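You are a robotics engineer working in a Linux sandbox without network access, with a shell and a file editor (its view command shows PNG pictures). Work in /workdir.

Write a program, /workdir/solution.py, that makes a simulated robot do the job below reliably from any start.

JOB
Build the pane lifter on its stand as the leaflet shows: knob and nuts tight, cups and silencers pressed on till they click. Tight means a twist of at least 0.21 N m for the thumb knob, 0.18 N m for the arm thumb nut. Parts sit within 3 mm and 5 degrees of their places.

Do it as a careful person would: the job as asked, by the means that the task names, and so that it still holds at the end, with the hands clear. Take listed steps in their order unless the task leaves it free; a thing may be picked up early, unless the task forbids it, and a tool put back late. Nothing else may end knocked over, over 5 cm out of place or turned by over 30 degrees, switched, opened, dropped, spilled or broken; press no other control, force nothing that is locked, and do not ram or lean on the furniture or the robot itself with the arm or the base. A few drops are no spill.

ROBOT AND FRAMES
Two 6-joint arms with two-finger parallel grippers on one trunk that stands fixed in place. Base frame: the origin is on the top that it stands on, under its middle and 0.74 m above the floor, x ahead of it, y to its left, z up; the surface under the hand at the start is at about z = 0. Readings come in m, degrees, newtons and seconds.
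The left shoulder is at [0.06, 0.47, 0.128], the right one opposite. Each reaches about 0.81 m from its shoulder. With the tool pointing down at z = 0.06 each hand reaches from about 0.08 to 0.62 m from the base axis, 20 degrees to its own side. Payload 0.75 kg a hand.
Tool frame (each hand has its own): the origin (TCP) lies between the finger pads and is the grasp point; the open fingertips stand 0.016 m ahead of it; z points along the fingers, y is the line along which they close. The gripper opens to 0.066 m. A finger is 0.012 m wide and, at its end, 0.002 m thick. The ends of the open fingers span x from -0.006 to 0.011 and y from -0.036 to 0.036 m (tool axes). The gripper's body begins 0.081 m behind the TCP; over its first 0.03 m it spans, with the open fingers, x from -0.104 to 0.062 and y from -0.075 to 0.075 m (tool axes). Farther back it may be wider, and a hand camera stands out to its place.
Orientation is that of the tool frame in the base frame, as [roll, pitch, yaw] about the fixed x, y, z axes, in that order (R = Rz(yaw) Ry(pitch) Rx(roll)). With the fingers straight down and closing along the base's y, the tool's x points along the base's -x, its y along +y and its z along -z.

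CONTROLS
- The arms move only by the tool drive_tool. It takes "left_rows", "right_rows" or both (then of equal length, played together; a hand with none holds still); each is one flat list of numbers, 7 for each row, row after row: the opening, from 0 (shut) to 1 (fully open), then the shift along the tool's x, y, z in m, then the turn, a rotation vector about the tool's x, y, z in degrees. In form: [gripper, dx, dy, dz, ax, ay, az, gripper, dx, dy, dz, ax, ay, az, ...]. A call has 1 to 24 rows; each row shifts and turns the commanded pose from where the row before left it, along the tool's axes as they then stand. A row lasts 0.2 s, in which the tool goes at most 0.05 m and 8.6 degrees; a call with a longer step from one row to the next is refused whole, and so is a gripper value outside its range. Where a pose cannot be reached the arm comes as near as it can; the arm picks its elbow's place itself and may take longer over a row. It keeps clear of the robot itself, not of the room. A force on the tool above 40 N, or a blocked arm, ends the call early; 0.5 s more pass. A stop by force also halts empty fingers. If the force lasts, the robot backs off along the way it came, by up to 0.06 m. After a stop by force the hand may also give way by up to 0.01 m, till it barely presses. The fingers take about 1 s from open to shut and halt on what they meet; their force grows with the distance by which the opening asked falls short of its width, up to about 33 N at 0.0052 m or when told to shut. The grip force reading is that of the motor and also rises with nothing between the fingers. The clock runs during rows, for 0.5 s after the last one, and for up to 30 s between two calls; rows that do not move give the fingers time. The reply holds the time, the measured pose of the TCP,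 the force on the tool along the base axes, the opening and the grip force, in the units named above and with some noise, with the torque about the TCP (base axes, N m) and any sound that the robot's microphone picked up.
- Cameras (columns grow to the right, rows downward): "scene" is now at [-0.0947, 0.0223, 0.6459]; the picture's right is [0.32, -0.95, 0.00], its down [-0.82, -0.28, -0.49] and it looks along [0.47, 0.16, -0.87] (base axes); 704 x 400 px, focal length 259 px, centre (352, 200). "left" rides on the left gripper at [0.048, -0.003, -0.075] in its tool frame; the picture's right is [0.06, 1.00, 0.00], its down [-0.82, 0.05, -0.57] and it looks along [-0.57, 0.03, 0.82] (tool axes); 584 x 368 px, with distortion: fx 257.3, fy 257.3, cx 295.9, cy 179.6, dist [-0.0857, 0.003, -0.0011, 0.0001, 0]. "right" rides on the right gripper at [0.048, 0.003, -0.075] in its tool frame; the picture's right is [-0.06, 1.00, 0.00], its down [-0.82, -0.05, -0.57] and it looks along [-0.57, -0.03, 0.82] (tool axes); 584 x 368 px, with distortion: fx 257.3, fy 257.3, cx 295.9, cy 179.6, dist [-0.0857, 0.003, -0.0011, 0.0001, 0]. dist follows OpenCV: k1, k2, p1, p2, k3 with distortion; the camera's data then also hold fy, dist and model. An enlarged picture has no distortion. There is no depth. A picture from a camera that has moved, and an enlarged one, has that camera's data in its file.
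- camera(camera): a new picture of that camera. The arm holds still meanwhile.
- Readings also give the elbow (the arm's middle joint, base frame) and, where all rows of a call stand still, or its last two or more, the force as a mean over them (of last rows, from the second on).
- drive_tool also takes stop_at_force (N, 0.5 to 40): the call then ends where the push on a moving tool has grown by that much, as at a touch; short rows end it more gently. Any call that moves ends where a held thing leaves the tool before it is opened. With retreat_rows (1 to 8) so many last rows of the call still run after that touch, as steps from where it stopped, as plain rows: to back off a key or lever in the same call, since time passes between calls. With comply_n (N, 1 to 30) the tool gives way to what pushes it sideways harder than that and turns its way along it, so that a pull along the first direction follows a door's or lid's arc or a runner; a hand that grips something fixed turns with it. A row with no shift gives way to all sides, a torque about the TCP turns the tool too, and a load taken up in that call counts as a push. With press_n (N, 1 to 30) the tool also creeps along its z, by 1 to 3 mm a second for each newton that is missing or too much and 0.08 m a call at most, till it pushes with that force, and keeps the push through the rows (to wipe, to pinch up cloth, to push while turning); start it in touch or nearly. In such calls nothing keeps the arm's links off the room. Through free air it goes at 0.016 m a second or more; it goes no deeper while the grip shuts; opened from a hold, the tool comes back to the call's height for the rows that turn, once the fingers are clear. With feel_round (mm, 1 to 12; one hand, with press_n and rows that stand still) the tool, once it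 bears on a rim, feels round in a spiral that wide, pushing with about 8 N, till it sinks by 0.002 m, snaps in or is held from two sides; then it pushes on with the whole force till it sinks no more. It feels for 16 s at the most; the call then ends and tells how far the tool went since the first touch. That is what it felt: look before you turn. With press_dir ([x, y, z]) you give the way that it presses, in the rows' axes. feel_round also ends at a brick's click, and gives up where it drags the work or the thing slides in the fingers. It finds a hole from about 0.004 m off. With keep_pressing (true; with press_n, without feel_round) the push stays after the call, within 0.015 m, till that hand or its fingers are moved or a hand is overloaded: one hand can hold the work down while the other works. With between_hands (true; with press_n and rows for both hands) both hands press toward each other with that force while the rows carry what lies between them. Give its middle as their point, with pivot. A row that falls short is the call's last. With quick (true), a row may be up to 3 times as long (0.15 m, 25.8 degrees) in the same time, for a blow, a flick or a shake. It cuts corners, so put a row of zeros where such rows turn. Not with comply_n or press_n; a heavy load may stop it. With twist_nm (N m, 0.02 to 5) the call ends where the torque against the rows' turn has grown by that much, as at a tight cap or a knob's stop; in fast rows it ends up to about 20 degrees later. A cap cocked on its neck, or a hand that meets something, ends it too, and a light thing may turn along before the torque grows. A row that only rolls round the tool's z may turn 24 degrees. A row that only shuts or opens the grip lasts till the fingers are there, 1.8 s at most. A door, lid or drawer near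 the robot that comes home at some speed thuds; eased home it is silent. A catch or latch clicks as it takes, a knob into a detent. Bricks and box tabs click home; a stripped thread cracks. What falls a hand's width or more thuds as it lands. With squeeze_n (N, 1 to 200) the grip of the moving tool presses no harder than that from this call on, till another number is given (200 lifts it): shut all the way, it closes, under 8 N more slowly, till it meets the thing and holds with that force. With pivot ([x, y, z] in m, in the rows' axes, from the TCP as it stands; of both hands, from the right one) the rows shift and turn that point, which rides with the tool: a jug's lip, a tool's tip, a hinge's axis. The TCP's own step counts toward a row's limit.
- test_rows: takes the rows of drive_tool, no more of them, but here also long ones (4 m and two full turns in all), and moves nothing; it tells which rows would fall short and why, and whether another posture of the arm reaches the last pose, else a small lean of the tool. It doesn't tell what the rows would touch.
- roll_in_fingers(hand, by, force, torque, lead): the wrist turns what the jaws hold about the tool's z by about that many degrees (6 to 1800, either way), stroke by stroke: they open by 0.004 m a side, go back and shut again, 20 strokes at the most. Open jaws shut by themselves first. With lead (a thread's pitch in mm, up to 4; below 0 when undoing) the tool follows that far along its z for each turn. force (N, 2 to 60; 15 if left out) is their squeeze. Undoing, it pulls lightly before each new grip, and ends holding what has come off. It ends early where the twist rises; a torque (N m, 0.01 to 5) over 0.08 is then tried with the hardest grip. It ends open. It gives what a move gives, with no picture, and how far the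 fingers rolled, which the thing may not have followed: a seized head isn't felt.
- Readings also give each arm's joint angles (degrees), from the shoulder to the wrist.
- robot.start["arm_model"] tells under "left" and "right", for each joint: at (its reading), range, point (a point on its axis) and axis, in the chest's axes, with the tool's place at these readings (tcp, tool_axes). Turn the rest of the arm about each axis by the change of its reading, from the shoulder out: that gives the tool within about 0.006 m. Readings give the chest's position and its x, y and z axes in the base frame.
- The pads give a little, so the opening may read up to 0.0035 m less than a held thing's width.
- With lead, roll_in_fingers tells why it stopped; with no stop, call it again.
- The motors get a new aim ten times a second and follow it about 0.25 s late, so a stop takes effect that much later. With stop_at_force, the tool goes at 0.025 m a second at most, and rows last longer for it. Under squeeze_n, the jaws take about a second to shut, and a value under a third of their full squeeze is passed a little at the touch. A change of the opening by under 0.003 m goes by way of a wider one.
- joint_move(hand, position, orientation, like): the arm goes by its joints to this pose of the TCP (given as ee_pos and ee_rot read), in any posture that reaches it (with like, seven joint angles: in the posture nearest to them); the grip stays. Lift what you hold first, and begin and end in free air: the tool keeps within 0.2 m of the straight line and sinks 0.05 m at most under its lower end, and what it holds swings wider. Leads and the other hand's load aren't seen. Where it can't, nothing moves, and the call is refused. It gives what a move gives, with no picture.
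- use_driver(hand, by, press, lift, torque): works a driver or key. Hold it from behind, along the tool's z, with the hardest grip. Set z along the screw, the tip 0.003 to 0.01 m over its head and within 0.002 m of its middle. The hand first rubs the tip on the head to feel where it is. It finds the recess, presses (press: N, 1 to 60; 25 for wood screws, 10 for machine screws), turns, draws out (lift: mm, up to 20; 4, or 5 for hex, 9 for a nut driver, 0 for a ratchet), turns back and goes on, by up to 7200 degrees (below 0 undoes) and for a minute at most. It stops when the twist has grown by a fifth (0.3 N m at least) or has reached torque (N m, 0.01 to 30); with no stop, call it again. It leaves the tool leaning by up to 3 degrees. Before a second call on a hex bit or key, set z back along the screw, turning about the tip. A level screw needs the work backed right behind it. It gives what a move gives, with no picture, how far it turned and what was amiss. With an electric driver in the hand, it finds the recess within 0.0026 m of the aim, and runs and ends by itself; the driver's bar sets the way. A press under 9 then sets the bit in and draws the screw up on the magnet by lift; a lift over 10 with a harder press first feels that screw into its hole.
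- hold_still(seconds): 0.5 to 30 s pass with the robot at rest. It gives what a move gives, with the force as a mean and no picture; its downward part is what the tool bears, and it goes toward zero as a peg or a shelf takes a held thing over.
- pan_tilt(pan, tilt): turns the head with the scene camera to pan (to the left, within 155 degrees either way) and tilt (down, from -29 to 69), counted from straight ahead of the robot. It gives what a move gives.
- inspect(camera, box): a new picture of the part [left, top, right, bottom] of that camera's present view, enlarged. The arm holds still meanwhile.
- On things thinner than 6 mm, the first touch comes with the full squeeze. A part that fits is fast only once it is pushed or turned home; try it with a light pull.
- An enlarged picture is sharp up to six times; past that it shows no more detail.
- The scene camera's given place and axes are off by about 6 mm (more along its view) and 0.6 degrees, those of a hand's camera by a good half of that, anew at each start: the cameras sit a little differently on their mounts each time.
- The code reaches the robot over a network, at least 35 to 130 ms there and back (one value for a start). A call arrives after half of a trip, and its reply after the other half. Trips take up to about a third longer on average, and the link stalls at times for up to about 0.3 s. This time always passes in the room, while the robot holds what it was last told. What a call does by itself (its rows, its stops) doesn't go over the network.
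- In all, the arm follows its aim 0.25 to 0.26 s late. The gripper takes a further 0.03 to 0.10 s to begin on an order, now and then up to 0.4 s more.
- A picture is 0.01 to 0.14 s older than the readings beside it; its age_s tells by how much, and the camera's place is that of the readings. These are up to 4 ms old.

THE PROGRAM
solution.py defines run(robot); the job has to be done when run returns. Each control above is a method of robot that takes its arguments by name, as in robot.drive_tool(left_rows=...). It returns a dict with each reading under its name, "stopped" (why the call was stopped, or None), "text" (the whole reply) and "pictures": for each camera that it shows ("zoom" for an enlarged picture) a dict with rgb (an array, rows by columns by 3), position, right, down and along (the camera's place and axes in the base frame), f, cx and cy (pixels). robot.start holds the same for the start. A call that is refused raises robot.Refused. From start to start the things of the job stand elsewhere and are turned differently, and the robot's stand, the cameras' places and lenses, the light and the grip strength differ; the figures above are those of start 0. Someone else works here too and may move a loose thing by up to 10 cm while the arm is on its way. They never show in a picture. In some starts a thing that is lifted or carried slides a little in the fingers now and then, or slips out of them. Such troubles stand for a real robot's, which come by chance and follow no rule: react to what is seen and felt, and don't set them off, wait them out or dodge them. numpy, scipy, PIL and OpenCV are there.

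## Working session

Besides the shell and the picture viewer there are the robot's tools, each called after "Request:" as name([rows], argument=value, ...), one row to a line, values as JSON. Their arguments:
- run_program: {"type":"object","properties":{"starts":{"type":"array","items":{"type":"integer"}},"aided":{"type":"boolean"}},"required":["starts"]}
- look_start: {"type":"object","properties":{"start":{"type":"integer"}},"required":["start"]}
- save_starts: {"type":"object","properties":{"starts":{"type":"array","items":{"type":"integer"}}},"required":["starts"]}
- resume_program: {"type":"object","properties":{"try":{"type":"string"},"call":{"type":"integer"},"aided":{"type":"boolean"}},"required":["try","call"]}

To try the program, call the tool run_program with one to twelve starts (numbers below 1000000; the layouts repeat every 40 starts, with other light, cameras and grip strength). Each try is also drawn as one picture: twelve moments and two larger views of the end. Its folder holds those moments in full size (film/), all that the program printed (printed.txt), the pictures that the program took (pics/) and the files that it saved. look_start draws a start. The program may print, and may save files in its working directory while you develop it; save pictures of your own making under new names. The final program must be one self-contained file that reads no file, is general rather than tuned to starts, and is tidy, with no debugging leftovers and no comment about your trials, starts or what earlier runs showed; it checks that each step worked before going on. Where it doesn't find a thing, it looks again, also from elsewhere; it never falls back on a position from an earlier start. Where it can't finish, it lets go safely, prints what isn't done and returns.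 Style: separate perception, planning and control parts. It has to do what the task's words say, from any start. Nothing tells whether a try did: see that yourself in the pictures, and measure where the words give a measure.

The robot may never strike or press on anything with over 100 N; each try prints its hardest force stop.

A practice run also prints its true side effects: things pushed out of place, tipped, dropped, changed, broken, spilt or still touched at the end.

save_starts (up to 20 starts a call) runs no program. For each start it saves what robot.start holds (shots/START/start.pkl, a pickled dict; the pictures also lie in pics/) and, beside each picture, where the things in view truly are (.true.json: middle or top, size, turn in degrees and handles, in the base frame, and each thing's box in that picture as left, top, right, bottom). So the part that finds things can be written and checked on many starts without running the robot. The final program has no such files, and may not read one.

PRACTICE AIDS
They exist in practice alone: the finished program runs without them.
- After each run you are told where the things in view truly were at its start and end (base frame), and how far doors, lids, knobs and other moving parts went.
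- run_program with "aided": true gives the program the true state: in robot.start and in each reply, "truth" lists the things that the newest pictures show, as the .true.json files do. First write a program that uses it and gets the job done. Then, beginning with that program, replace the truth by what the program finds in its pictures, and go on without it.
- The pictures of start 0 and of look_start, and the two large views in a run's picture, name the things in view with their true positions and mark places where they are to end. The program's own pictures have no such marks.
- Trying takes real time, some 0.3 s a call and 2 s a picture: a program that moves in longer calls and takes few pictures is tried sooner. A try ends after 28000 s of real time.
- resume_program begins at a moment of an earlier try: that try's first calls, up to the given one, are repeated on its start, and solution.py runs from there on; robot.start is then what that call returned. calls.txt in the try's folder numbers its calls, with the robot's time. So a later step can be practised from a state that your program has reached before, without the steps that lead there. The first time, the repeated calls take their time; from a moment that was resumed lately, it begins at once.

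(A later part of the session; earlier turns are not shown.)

View /tmp/m.png

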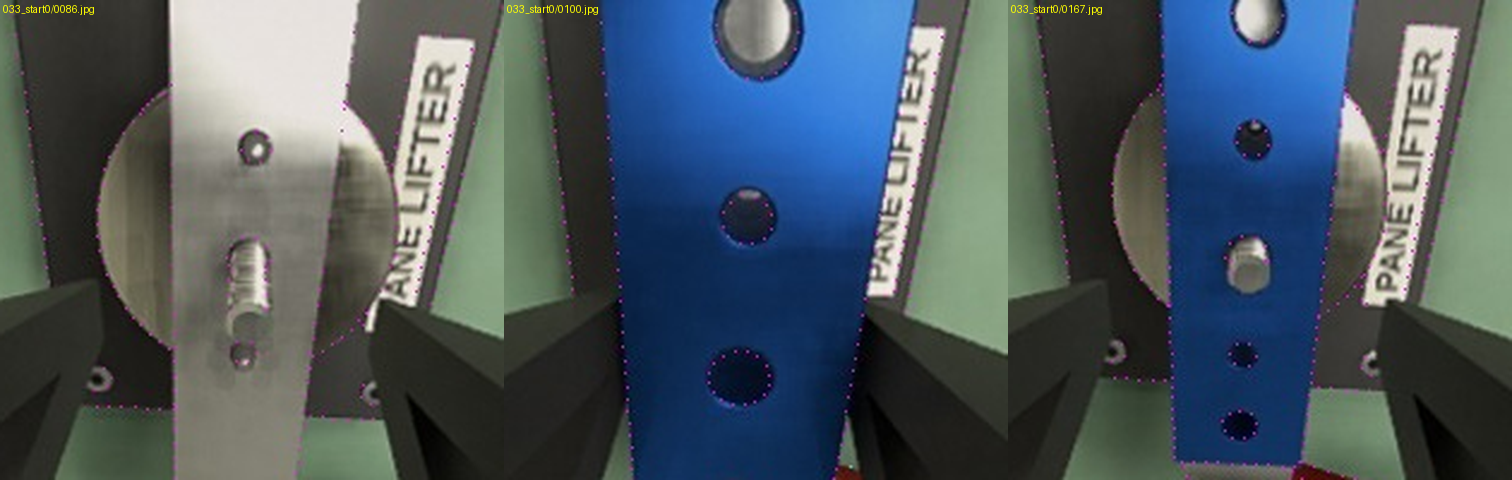

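```bash
cd /workdir; wc -l parts/*.py; cat parts/g_job.py
```

```text
   256 parts/a_geom.py
   232 parts/b_models.py
   359 parts/c_vision.py
   331 parts/d_world.py
   426 parts/e_plan.py
   151 parts/f_control.py
   426 parts/g_job.py
  2181 total
# ======================================================================================
# The job
# ======================================================================================

class Unfinished(Exception):
    """The job cannot be brought to its end."""


class Scout:
    """Moves the arms through free air and takes the pictures that the world model needs."""

    TABLE = np.array([(0, 0.45, 0), (0, -0.45, 0), (0.3, 0.68, 0), (0.3, -0.68, 0), (0.72, 0.6, 0), (0.72, -0.6, 0)])

    def __init__(self, robot, world, planner):
        self.world, self.planner, self.link = world, planner, Link(robot, world)
        self.hands = {arm: Hand(self.link, arm) for arm in world.arms.values()}
        self.parked = set()

    def travel(self, arm, goal):
        route = self.planner.route(arm, goal)
        if route is None:
            raise Setback(f"the {arm.side} arm has no clear route")
        self.parked.discard(arm)
        self.hands[arm].follow(route)

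    def park(self, but=None):
        for arm in self.hands:
            if arm is not but and arm not in self.parked:
                self.travel(arm, self.planner.parking(arm))
                self.parked.add(arm)

    def go(self, arm, goal):
        """Takes one arm to a pose, with the other out of its way."""
        self.park(but=arm)
        self.travel(arm, goal)

    def look(self, arm, around=False):
        """Takes a picture with the hand's camera and returns the known things in it; `around` also seeks new ones."""
        view = self.link.picture(arm.side)
        found = self.world.observe(view, arm)
        if around:
            self.world.discover(view, arm)
        return found

    def visit(self, arm, point, roll=0.0, distance=0.23):
        """Looks at a point from above, if the arm can get there."""
        goal = self.planner.viewpoint(arm, point, roll * DEGREE, distance)
        if goal is None:
            return {}
        try:
            self.hands[arm].opening = FULL_OPENING
            self.go(arm, goal)
        except Setback as setback:
            print(f"No view from there: {setback}")
            return {}
        return self.look(arm, around=True)

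    def nearest_arm(self, point):
        return min(self.hands, key=lambda arm: np.linalg.norm(point - arm.linkage.shoulder))

    def scan(self, pan=0, tilt=58):
        """Looks over the table with the scene camera, at the whole and then at enlarged tiles."""
        self.park()
        self.link.move("pan_tilt", pan=pan, tilt=tilt)
        whole = self.link.picture("scene")
        self.world.observe(whole)
        for kinds in ([LEAFLET], [STAND], [BEAM, EJECTOR, CROSS_ARM]):
            self.world.discover(whole, kinds=kinds)
        corners = whole.project(apply(inverse(whole.given_pose), self.TABLE))
        size, low, high = whole.size / 3, np.maximum(corners.min(0), 0), np.minimum(corners.max(0), whole.size)
        columns, rows = np.ceil((high - low - size) / (size - 0.13 * whole.focal)).astype(int) + 1
        for top in np.linspace(low[1], high[1] - size[1], rows):
            for left in np.linspace(low[0], high[0] - size[0], columns):
                tile = self.link.picture("scene", (left, top, left + size[0], top + size[1]))
                self.world.observe(tile)
                self.world.discover(tile)

    def calibrate(self, stand):
        """Learns each arm's errors from views of the stand and the table in several postures."""
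        for arm in sorted(self.hands, key=lambda arm: arm.linkage.shoulder[1]):
            side = np.sign(arm.linkage.shoulder[1])
            for roll in (0, 90 * side, -90 * side):
                self.visit(arm, stand.middle(), roll)
            self.visit(arm, np.array([0.2, 0.24 * side, 0]), -150 * side)
            self.visit(arm, np.array([0.4, 0.36 * side, 0]))
        self.world.settle()

    def search(self, is_found):
        """Looks in ever more ways until the test holds."""
        stands = [stand.pose() for stand in self.world.things(STAND)]
        points = [apply(pose, (x, y, 0)) for pose in stands for x in (0.09, -0.09) for y in (0.09, -0.09)]
        points += [np.array([x, y, 0]) for y in (-0.5, -0.25, 0, 0.25, 0.5) for x in (0.15, 0.35, 0.55)]
        looks = [partial(self.scan, 0, 58), partial(self.scan, 30, 50), partial(self.scan, -30, 50)]
        looks += [partial(self.visit, self.nearest_arm(point), point, roll) for roll in (0, 160) for point in points]
        for look in looks:
            if is_found():
                return True
            look()
        return is_found()


class Job:
    """Fills the places in the leaflet's order, and tries each step anew after a setback."""

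    ACTIONS = 24                     # the most picks and deliveries for one place
    OFFSETS = np.array([(0, 0), (0, 0), (8, 0), (-4, 7), (-4, -7), (-12, 0), (6, 11), (6, -11)]) * 0.1 * MM
    GRIPPED = (np.array([0.8, 0.3, 0.8]), np.array([0.8, 3, 0.4]))
    CARRIED = (np.array([1.5, 0.1, 1.5]), np.array([0.3, 3, 0.1]))
    NUDGED = (np.array([0.3, 0.3, 0.1]), np.array([0.15, 0.15, 0.3]))

    def __init__(self, robot):
        self.world = World(robot.start)
        self.stand, self.places = leaflet_order()
        self.planner = Planner(self.world, self.places)
        self.scout = Scout(robot, self.world, self.planner)
        self.hands, self.sounds = self.scout.hands, self.scout.link.sounds

    def work(self):
        if not self.scout.search(lambda: self.world.things(STAND)):
            raise Unfinished("the stand was not found")
        self.stand.body = self.world.things(STAND)[0]
        self.scout.calibrate(self.stand.body)
        self.scout.search(lambda: all(len(self.world.things(kind)) >= kind.count for kind in KINDS))
        self.clear_site()
        for place in self.places:
            self.fill(place)

    def finish(self):
        """Lets go of whatever is held, takes the hands away and tells what is not done."""
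        for arm in self.hands:
            for _ in range(3):
                if arm.held:
                    self.attempt(self.bring, arm, self.first_place(arm.held.kind), True)
        for _ in range(3):
            self.attempt(self.scout.park)
        missing = [place.name for place in self.places if place.body is None]
        print("Not done: " + ", ".join(missing) if missing else "The pane lifter is built.")

    def first_place(self, kind):
        return min((place for place in self.places if place.kind is kind), key=lambda place: place.body is not None)

    def holder(self):
        return next((arm for arm in self.hands if arm.held), None)

    def attempt(self, action, *arguments):
        try:
            action(*arguments)
        except Setback as setback:
            print(f"Setback: {setback}")
            self.recover()

    def recover(self):
        """Notes what a hand has lost, opens it and lifts it clear."""
        for arm, hand in self.hands.items():
            if arm in self.scout.parked:
                continue
            if arm.held and arm.width < arm.held.kind.width * 0.6:
                self.world.forget(arm.held)
            try:
                hand.relax()
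                if arm.held is None and hand.opening == 0:
                    hand.set_opening(arm.width + self.planner.GAP)
                self.rise(arm, max(0.11 - arm.tool()[2, 3], 0.03))
                self.scout.look(arm, around=True)
            except Setback as setback:
                print(f"Setback while backing off: {setback}")

    def clear_site(self):
        """Sets aside the parts that the growing lifter would cover."""
        for body in self.world.things(state="loose"):
            for _ in range(3):
                if self.holder() is None and body in self.world.bodies and self.planner.is_in_the_way(body):
                    self.attempt(self.fetch, self.first_place(body.kind), [body], True)
                if self.holder():
                    self.attempt(self.bring, self.holder(), self.first_place(self.holder().held.kind), True)

    def fill(self, place):
        for _ in range(self.ACTIONS):
            arm = self.holder()
            if arm is not None:
                self.attempt(self.bring, arm, self.first_place(arm.held.kind), arm.held.kind is not place.kind)
            elif self.scout.search(lambda: self.world.things(place.kind, "loose")):
                self.attempt(self.fetch, place, self.world.things(place.kind, "loose"))
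            else:
                raise Unfinished(f"no part was found for the {place.name}")
            if place.body:
                return
        raise Unfinished(f"the {place.name} would not go on")

    # Small moves -----------------------------------------------------------------------

    def rise(self, arm, height, way=UP):
        line = self.planner.line(arm, arm.tool(), shifted(arm.tool(), way * height))
        if any(joints is None for joints in line):
            raise Setback(f"the {arm.side} arm cannot rise")
        self.hands[arm].follow([line])

    def lower(self, arm, tool_at, start, end, gently):
        """Lowers the hand from one height to another, in short steps down to `gently`. Returns where it came to rest."""
        hand, goal, lag = self.hands[arm], start, 0.0
        while goal > end and lag < 2.5 * MM:
            goal = max(goal - (2 * MM if goal > gently or goal < end + 5 * MM else 4 * MM), end)
            lag = -hand.step(tool_at(goal), learn=False)[2]
            if lag > 2.5 * MM and goal > end:
                lag = -hand.step(tool_at(goal), learn=False, push=3)[2]
        return goal + lag

    def let_go(self, arm):
        self.hands[arm].relax()
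        self.hands[arm].set_opening(self.planner.opening(arm.held.kind))

    def check_load(self, arm):
        """Measures how the held part lies in the fingers, where it may have slid."""
        body = arm.held
        for spread in (1, 3):
            if arm.width < body.kind.width * 0.6:
                raise Setback(f"the {body.kind.name} has slipped out of the fingers")
            self.world.estimate.loosen(body, spread ** 2 * scatter(*self.CARRIED, body.kind.grip_point))
            if body in self.scout.look(arm):
                return True
        return False

    # Taking a part ---------------------------------------------------------------------

    def fetch(self, place, bodies, aside=False):
        grasp = self.planner.fetch(place, bodies, aside)
        if grasp is None:
            for body in bodies:
                self.scout.visit(self.scout.nearest_arm(body.middle()), body.middle(), 0, 0.18)
            raise Setback(f"there is no way to take a {place.kind.name}")
        self.pick(grasp)

    def pick(self, grasp):
        arm, body, kind, hand = grasp.arm, grasp.body, grasp.body.kind, self.hands[grasp.arm]

        def tool_at(height):
            return self.planner.near(arm, shifted(body.pose() @ grasp.local, grasp.way * height))

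        hand.opening = self.planner.opening(kind)
        self.scout.go(arm, tool_at(self.planner.HOVER))
        self.sight(arm, body)
        if not self.planner.is_clear(grasp):
            self.planner.failures.setdefault(body, []).append(arm.tool()[:3, :3])
            raise Setback(f"the way to the {kind.name} is not clear")
        for height in (28 * MM, 15 * MM, 5 * MM):
            hand.step(tool_at(height))
        self.sight(arm, body)
        hand.reach(tool_at(0), 0.7 * MM, tries=4)
        self.planner.failures.setdefault(body, []).append(arm.tool()[:3, :3])
        hand.relax()
        hand.set_opening(0)
        if abs(arm.width - kind.width) > 2.5 * MM + 0.06 * kind.width:
            self.world.unsettle(body)
            raise Setback(f"the fingers closed to {arm.width / MM:.0f} mm, which is no {kind.name}")
        held = in_fingers(kind, inverse(arm.tool()) @ body.pose())
        self.world.move(body, arm.fingers, held, "held", scatter(*self.GRIPPED, kind.grip_point))
        self.rise(arm, self.planner.HOVER, grasp.way)
        del self.planner.failures[body]

    def sight(self, arm, body):
        """Makes sure by a close look that a loose part is where and what it was taken for."""
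        found = self.scout.look(arm, around=True)
        if body in self.world.bodies and body not in found:
            self.world.unsettle(body)
            found = self.scout.look(arm)
        if body not in found or body not in self.world.bodies:
            if body in self.world.bodies:
                self.world.forget(body)
                self.scout.look(arm, around=True)
            raise Setback(f"the {body.kind.name} is not as it was seen")

    # Bringing it somewhere -------------------------------------------------------------

    def bring(self, arm, place, aside):
        delivery = self.planner.deliver(arm, place, arm.held.local, aside)[1]
        if delivery is None:
            raise Setback(f"there is nowhere to bring the {place.kind.name}")
        if delivery.place:
            self.mount(arm, delivery)
        else:
            self.put_down(arm, delivery)

    def put_down(self, arm, delivery):
        body = arm.held

        def tool_at(height):
            return self.planner.near(arm, shifted(delivery.pose @ inverse(body.local), UP * height))

        self.scout.go(arm, tool_at(self.planner.HOVER))
        self.check_load(arm)
        self.scout.look(arm, around=True)
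        if Space(self.world).around(body.kind.shape, delivery.pose) < 8 * MM:
            raise Setback("the chosen spot on the table is taken")
        self.hands[arm].step(tool_at(20 * MM))
        self.hands[arm].reach(tool_at(7 * MM), 1 * MM, tries=2)
        self.lower(arm, tool_at, 7 * MM, -3 * MM, 0)
        self.let_go(arm)
        body.rest, body.detail = delivery.rest, 0.0
        pose = shifted(delivery.pose, (body.pose() - delivery.pose)[:3, 3] * (1, 1, 0))
        self.world.move(body, None, pose, "loose", table_scatter(body.kind.rests[body.rest], (3, 3, 0.3), (0.4, 0.4, 4)))
        self.rise(arm, self.planner.HOVER)
        self.sight(arm, body)

    def mount(self, arm, delivery):
        place, body, hand = delivery.place, arm.held, self.hands[arm]

        def tool_at(height, offset=(0, 0)):
            return self.planner.near(arm, shifted(place.seat() @ delivery.spin @ inverse(body.local), (*offset, height)))

        for other in self.world.things(state="mounted"):
            self.world.estimate.loosen(other, scatter(*self.NUDGED))
        self.scout.go(arm, tool_at(place.entries[0] + 30 * MM))
        if not self.check_load(arm):
            raise Setback(f"the {body.kind.name} cannot be made out in the fingers")
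        hand.step(tool_at(place.entries[0] + 14 * MM))
        ends = [entry + 3 * MM for entry in place.entries[1:]] + [place.thread - 2 * MM]
        for entry, end in zip(place.entries, ends):
            self.enter(arm, place, tool_at, entry, end)
        if place.clicks:
            self.press(arm, place, tool_at)
        if place.twist:
            self.screw(arm, place)
        else:
            self.let_go(arm)
            self.confirm(arm, place, body)

    def enter(self, arm, place, tool_at, entry, end):
        """Lowers the held part past a height at which it may catch, and tries a little to the side where it does."""
        hand, free = self.hands[arm], entry == place.entries[0]
        enough = max(end + 3.5 * MM, entry - 4 * MM if place.clicks else entry - 8 * MM if place.kind is SLEEVE else 0)
        self.sounds.clear()
        for offset in self.OFFSETS:
            hand.reach(tool_at(entry + 4 * MM, offset), 0.8 * MM, tries=3 if free else 1, learn=free)
            self.world.estimate.loosen(arm.held, scatter(*self.CARRIED, place.kind.grip_point) / 9)
            self.scout.look(arm)
            hand.reach(tool_at(entry + 2.5 * MM, offset), 0.35 * MM, tries=5 if free else 1, learn=free)
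            self.lower(arm, partial(tool_at, offset=offset), entry + 2.5 * MM, end, entry - 4 * MM)
            if place.misfit(arm.held)[1] < enough:
                break
            hand.relax()
        else:
            raise Setback(f"the {place.name} keeps catching")
        if end < place.thread and not self.sounds:
            self.check_load(arm)
            aside, height, angle = place.misfit(arm.held)
            if aside > 2.5 * MM or height > enough + 1 * MM or angle > 10 * DEGREE:
                raise Setback(f"the {place.name} has not gone on straight")

    def press(self, arm, place, tool_at):
        for push in (6, 12, 18, 24):
            if self.sounds:
                return
            self.hands[arm].step(tool_at(-1 * MM), learn=False, push=push)
        if not self.sounds and place.misfit(arm.held)[1] > 1 * MM:
            self.hands[arm].relax()
            raise Setback(f"the {place.name} does not click")

    def screw(self, arm, place):
        """Turns the held part on stroke by stroke, until it is tight and down on its seat."""
        body, hand, stroke = arm.held, self.hands[arm], self.planner.STROKE
        tight = not hand.roll(stroke, twist=0.1) and self.tighten(hand, place)
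        self.let_go(arm)
        self.seat(place, body, place.thread - 1 * MM)
        for _ in range(12):
            if tight:
                break
            hand.roll(-stroke)
            self.regrip(arm, place)
            tight = not hand.roll(stroke, twist=0.1) and self.tighten(hand, place)
            hand.relax()
            hand.set_opening(self.planner.opening(place.kind))
        if not tight:
            self.world.move(body, None, body.pose(), "loose", scatter(2, 2))
            raise Setback(f"the {place.name} does not get tight")
        self.confirm(arm, place, body)

    def regrip(self, arm, place):
        hand, kind = self.hands[arm], place.kind
        axes = downward(heading(arm.tool()) + math.pi)
        point = apply(place.seat(), kind.grip_point) + UP * place.thread / 3
        goal = self.planner.near(arm, frame(point - axes @ (kind.pad * MM, 0, FINGERTIP - kind.bite * MM), axes))
        error = goal[:3, 3] - arm.tool()[:3, 3]
        if np.hypot(*error[:2]) > 1.5 * MM or abs(error[2]) > 2.5 * MM:
            hand.reach(goal, 0.8 * MM, 1.5 * MM, tries=3)
            hand.relax()
        hand.set_opening(0)
        if abs(arm.width - kind.width) > 4 * MM:
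            raise Setback(f"the {place.name} is not on its stud")

    def tighten(self, hand, place):
        """Turns on in small steps. True once the twist is well over what is asked, or the fingers slip above it."""
        firm = 0
        for _ in range(25):
            if hand.aim[5] > self.planner.STROKE + 8 * DEGREE:
                break
            hand.roll(hand.aim[5] + 3 * DEGREE)
            firm += hand.twist() > place.twist + 0.05
            if hand.twist() > place.twist + 0.13 or firm > 8:
                return True
        return False

    def seat(self, place, body, height=0.0):
        self.world.move(body, place.base.body, shifted(place.local, UP * height), "mounted",
                        scatter(np.array([1, 1, 1.2]), np.array([1, 1, 1.5])))

    def confirm(self, arm, place, body):
        """Lifts the open hand off a part and sees whether that sits in its place."""
        released = body.pose()
        self.seat(place, body)
        self.rise(arm, self.planner.HOVER)
        if body in self.scout.look(arm):
            aside, height, angle = place.misfit(body)
            if aside < 2.5 * MM and abs(height) < 2 * MM and angle < 4.5 * DEGREE:
                place.body = body
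                return
        self.world.move(body, None, released, "loose", scatter(np.array([2, 2, 4]), 4))
        raise Setback(f"the {place.name} does not sit right")


def run(robot):
    job = Job(robot)
    try:
        job.work()
    except (Unfinished, Setback) as reason:
        print(f"Stopping: {reason}")
    job.finish()
```

```bash
cd /workdir; cat parts/f_control.py; cat dev/hook.py; cat build.py
```

```text
# ======================================================================================
# Control
# ======================================================================================

class Setback(Exception):
    """A step did not go as planned and has to be tried anew."""


class Link:
    """The way to the robot. Every reply brings what is known of the arms up to date."""

    def __init__(self, robot, world):
        self.robot, self.world = robot, world
        self.sounds = []

    def call(self, control, **arguments):
        try:
            reply = getattr(self.robot, control)(**arguments)
        except self.robot.Refused as refusal:
            raise Setback(f"{control} was refused: {refusal}") from refusal
        if reply.get("heard"):
            self.sounds.append(str(reply["heard"]))
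        return reply

    def move(self, control, **arguments):
        reply = self.call(control, **arguments)
        for arm in self.world.arms.values():
            arm.take(reply)
        return reply

    def picture(self, camera, box=None):
        if box is None:
            return View(self.call("camera", camera=camera)["pictures"][camera])
        return View(self.call("inspect", camera=camera, box=[int(edge) for edge in box])["pictures"]["zoom"])


class Hand:
    """Moves one arm. Its joints sag and stick, so each is aimed past its goal by what it will stay behind."""

    SAG = np.radians([0, -0.162, -0.137, 0, -0.3, 0])              # per N m of weight
    PLAY = np.radians([0.15, 0.15, 0.22, 0.1, 0.13, 0.17])
    PLAY_PER_LOAD = np.radians([0, 0.095, 0.055, 0, 0.05, 0])
    ROLL_STIFFNESS = 0.15 / DEGREE                                 # N m per radian that the roll joint stays behind
    STRIDE, SWING, SPIN = 40 * MM, 8 * DEGREE, 23 * DEGREE         # the most that one row shifts, turns and rolls

    def __init__(self, link, arm):
        self.link, self.arm, self.linkage = link, arm, arm.linkage
        self.aim = arm.readings.copy()
        self.aim_is_known = False
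        self.opening = min(arm.width, FULL_OPENING)

    def lead(self, joints, ways):
        """The aim that brings the joints there, each coming the given way (from -1 to 1; 0 leaves it at ease)."""
        load = self.linkage.weight(joints) + self.linkage.pushing(joints, self.arm.held.kind.weight if self.arm.held else 0)
        return joints + self.SAG * load + ways * (self.PLAY + self.PLAY_PER_LOAD * np.abs(load))

    def checked(self, reply):
        if reply["stopped"]:
            self.aim, self.aim_is_known = self.arm.readings.copy(), False
            raise Setback(f"the {self.arm.side} arm was stopped: {reply['stopped']}")

    def set_aim(self, aim):
        pose = self.linkage.forward(aim)
        reply = self.link.move("joint_move", hand=self.arm.side, position=pose[:3, 3].tolist(),
                               orientation=Rotation.from_matrix(pose[:3, :3]).as_euler("xyz", degrees=True).tolist(),
                               like=self.linkage.to_readings(aim))
        self.aim, self.aim_is_known = aim, True
        self.checked(reply)

    def relax(self):
        """Aims at where the arm stands, so that it presses on nothing."""
        self.set_aim(self.lead(self.arm.readings, 0))

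    def drive(self, steps, **options):
        rows = [[self.opening / FULL_OPENING, *step[:3], *np.degrees(step[3:])] for step in steps]
        for first in range(0, len(rows), 24):
            numbers = np.ravel(rows[first:first + 24]).tolist()
            self.checked(self.link.move("drive_tool", **{self.arm.side + "_rows": numbers}, **options))

    def set_opening(self, opening):
        self.opening = min(opening, FULL_OPENING)
        self.drive([np.zeros(6)])

    def follow(self, route):
        """Goes along a route of joint angles, a list of legs, and halts briefly between the legs."""
        if not self.aim_is_known:
            self.relax()
        steps, joints, pose = [], self.arm.readings, self.linkage.forward(self.aim)
        aim, ways = self.aim, np.zeros(6)
        for leg in route:
            for goal in leg:
                ways = np.clip(ways + (goal - joints) / (0.3 * DEGREE), -1, 1)
                joints, aim = goal, self.lead(goal, ways)
                end = self.linkage.forward(aim)
                step = difference(pose, end)
                count = math.ceil(max(np.linalg.norm(step[:3]) / self.STRIDE, np.linalg.norm(step[3:]) / self.SWING))
                for left in range(count, 0, -1):
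                    steps.append(difference(pose, end) / left)
                    pose = pose @ nudge(steps[-1])
            steps.append(np.zeros(6))
        self.drive(steps[:-1])
        self.aim = aim
        if np.abs(self.arm.readings - joints).max() > 5 * DEGREE:
            self.aim, self.aim_is_known = self.arm.readings.copy(), False
            raise Setback(f"the {self.arm.side} arm fell short of its route")

    def step(self, tool, push=0.0):
        """One short move toward a pose of the fingers, pushing down with so many newtons. Returns what is left."""
        goal = self.arm.joints_for(tool)
        if not self.linkage.allows(goal):
            raise Setback(f"the {self.arm.side} arm cannot reach its goal")
        change, at_ease = goal - self.arm.readings, self.lead(goal, 0)
        resting = np.clip((self.aim + change - at_ease) / (self.lead(goal, 1) - at_ease), -0.6, 0.6)
        aim = self.lead(goal, np.where(np.abs(change) > 0.03 * DEGREE, np.sign(change), resting))
        self.set_aim(aim - self.SAG * self.linkage.pushing(goal, push))
        return tool[:3, 3] - self.arm.tool()[:3, 3]

    def reach(self, tool, aside=0.5 * MM, height=1.2 * MM, tries=4):
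        """Brings the fingers to a pose nearby."""
        for _ in range(tries):
            left = self.step(tool)
            if np.hypot(*left[:2]) < aside and abs(left[2]) < height:
                break

    def rub(self, radius):
        """Swings the hand about the wrist, so that the fingertips go round a spiral and come back to its middle."""
        wrist = frame(-UP * self.linkage.hand)
        poses = [np.eye(4)]
        for index, size in enumerate(np.r_[np.linspace(0.3, 1, 21), 0.6, 0.3, 0]):
            swing = size * radius / self.linkage.hand * about_z(index * 50 * DEGREE)[:, 0]
            poses.append(wrist @ frame(axes=turn(swing + UP * size * math.sin(index / 1.7) * DEGREE)) @ inverse(wrist))
        self.drive([difference(start, end) for start, end in zip(poses, poses[1:])])

    def roll(self, angle, twist=None):
        """Turns the last joint alone to an angle. Returns False where a twist (N m) ended that early."""
        if not self.aim_is_known:
            self.relax()
        change = angle - self.aim[5]
        count = max(math.ceil(abs(change) / self.SPIN), 1)
        try:
            self.drive([np.r_[np.zeros(5), change / count]] * count, **({"twist_nm": twist} if twist else {}))
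        except Setback as setback:
            if twist and "torque" in str(setback):
                return False
            raise
        self.aim = np.r_[self.aim[:5], angle]
        return True

    def twist(self):
        """The torque with which the last joint turns what the fingers hold."""
        return (self.aim[5] - self.arm.readings[5] - self.PLAY[5]) * self.ROLL_STIFFNESS
import os, sys, time, pickle, traceback
np.set_printoptions(precision=1, suppress=True, linewidth=250)
_LOG = None; _N = [0, 0]; _JOB = [None]
def _say(*a):
    _LOG.write(f"{_N[1]:.0f}s c{_N[0]} " + " ".join(str(x) for x in a) + "\n"); _LOG.flush()
class _Proxy:
    def __init__(s, robot): s.robot = robot; s.start = robot.start; s.Refused = robot.Refused
    def __getattr__(s, name):
        def call(**k):
            _N[0] += 1
            r = getattr(s.robot, name)(**k)
            _N[1] = r.get('time', _N[1]); s.last = r
            pickle.dump((_N[0], name, k, {a: b for a, b in r.items() if a != 'pictures'}), _CALLS); _CALLS.flush()
            if r.get('heard'): _say('HEARD', r['heard'])
            if r.get('stopped'): _say('STOP', r['stopped'])
            return r
        return call
def _overlay(W, v, arm, found):
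    im = v.rgb.copy(); cam = arm.camera if arm else W.scene; C = inverse(cam.pose())
    for b in W.in_sight(v, arm, cam)[:8]:
        u = Matcher(v, b.kind.shape, W.screens(arm, [b])).samples(C @ b.pose(), 5)[1]
        for x in u: im[int(x[1] + .5), int(x[0] + .5)] = (255, 0, 255) if b in found else (0, 255, 255)
    return im
def _wrap(cls, name, before=None, after=None):
    f = getattr(cls, name)
    def g(self, *a, **k):
        if before: before(self, *a, **k)
        r = f(self, *a, **k)
        if after: after(self, r, *a, **k)
        return r
    setattr(cls, name, g)
def _short(b): return b.kind.name.split()[-1][:3] + {'loose': '', 'held': '*', 'mounted': '^'}.get(b.state, '') if isinstance(b, Body) else 'F'
def _held(arm):
    b = arm.held
    return f"held {apply(b.local, b.kind.grip_point) * 1000} {np.degrees(wrap(math.atan2(b.local[0, 2], b.local[2, 2]) - math.pi)):.1f} rx{np.degrees(b.local[1, 2]):.1f} w{arm.width * 1000:.1f}" if b else ''
def _obs(W, found, v, arm=None):
    _say(' look', arm.side[0] if arm else 's', ' '.join(f"{_short(b)}{m.quality:.2f}" for b, m in list(found.items())[:7]), _held(arm) if arm else '')
    cv2.imwrite(f'ov/{_N[0]:04d}.jpg', _overlay(W, v, arm, found)[..., ::-1], [cv2.IMWRITE_JPEG_QUALITY, 92])
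def _mis(place, body):
    a, h, t = place.misfit(body); return f"aside {a * 1000:.1f} h {h * 1000:.1f} ang {np.degrees(t):.1f}"
_wrap(World, 'observe', after=_obs)
_wrap(World, 'add', after=lambda W, r, b, c: _LOG and b.state != 'robot' and _say(' add', b.kind.name, b.rest, b.middle()[:2] * 1000))
_wrap(World, 'forget', before=lambda W, b: _say(' forget', b.kind.name, b.state, b.middle() * 1000))
_wrap(Job, 'pick', before=lambda J, g: _say('PICK', g.body.kind.name, g.body.rest, g.arm.side, g.body.middle() * 1000, 'lean %.0f' % np.degrees(math.acos(np.clip(-(g.body.pose() @ g.local)[2, 2], -1, 1))), '' if g.way is UP else g.way, 'cpu %.0f' % time.process_time()))
_wrap(Job, 'put_down', before=lambda J, a, d: _say('PUT', d.rest, d.pose[:2, 3] * 1000))
_wrap(Job, 'mount', before=lambda J, a, d: _say('MOUNT', d.place.name, a.side, d.pose[:3, 3] * 1000))
_wrap(Job, 'lower', after=lambda J, r, a, t, s, e, g: _say(' lower %.1f -> %.1f: %.1f' % (s * 1000, e * 1000, r * 1000), ' '.join(_STEPS[-14:]), 'F', _JOB[1].last[a.side + '_ft_force']), before=lambda *a: _STEPS.clear())
_wrap(Job, 'enter', after=lambda J, r, a, p, t, en, e: _say(' entered', _mis(p, a.held)))
_wrap(Job, 'press', after=lambda J, r, a, p, t: _say(' pressed', _mis(p, a.held), J.sounds))
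_wrap(Job, 'tighten', after=lambda J, r, h, p: _say(' tighten', r, ' '.join(_TW)), before=lambda *a: _TW.clear())
_wrap(Job, 'regrip', after=lambda J, r, a, p: _say(' regrip w%.1f' % (a.width * 1000), apply(inverse(a.tool()), apply(p.seat(), p.kind.grip_point)) * 1000))
_wrap(Job, 'confirm', after=lambda J, r, a, p, b: _say('DONE', p.name, _mis(p, b)))
_STEPS = []; _TW = []
_wrap(Hand, 'step', after=lambda H, r, *a, **k: _STEPS.append('%.1f/%.1f' % (np.hypot(*r[:2]) * 1000, -r[2] * 1000)))
_wrap(Hand, 'reach', before=lambda *a, **k: _STEPS.clear(), after=lambda H, r, *a, **k: _say(' reach', ' '.join(_STEPS)))
_wrap(Hand, 'roll', after=lambda H, r, *a, **k: _TW.append('%.0f:%.2f' % (np.degrees(H.arm.readings[5]), H.twist())))
_print = print
def print(*a):
    _say('##', *a); _print(f'{_N[1]:.0f}s c{_N[0]}', *a)
_run = run
def run(robot):
    global _LOG, _CALLS
    _CALLS = open('calls.pkl', 'wb'); pickle.dump((0, 'start', {}, {a: b for a, b in robot.start.items() if a != 'pictures'}), _CALLS)
    os.makedirs('ov', exist_ok=True); _LOG = open('log.txt', 'w'); _JOB.append(_Proxy(robot))
    try: _run(_JOB[1])
    except Exception: print(traceback.format_exc()[-900:])
    import resource; _print('cpu %.0f mem %.0f' % (time.process_time(), resource.getrusage(0).ru_maxrss / 1000))
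import glob,sys
def build(hook=None,out='solution.py'):
    s='\n\n'.join(open(f).read() for f in sorted(glob.glob('/workdir/parts/*.py')))
    open('/workdir/dev/prog.py','w').write(s)
    if hook: s+='\n\n'+open(hook).read()
    if out: open('/workdir/'+out,'w').write(s)
if __name__=='__main__':
    a=sys.argv[1:]
    build(a[0] if a and a[0] not in('none','final') else None, None if not a or a[0]=='none' else 'solution.py')
```

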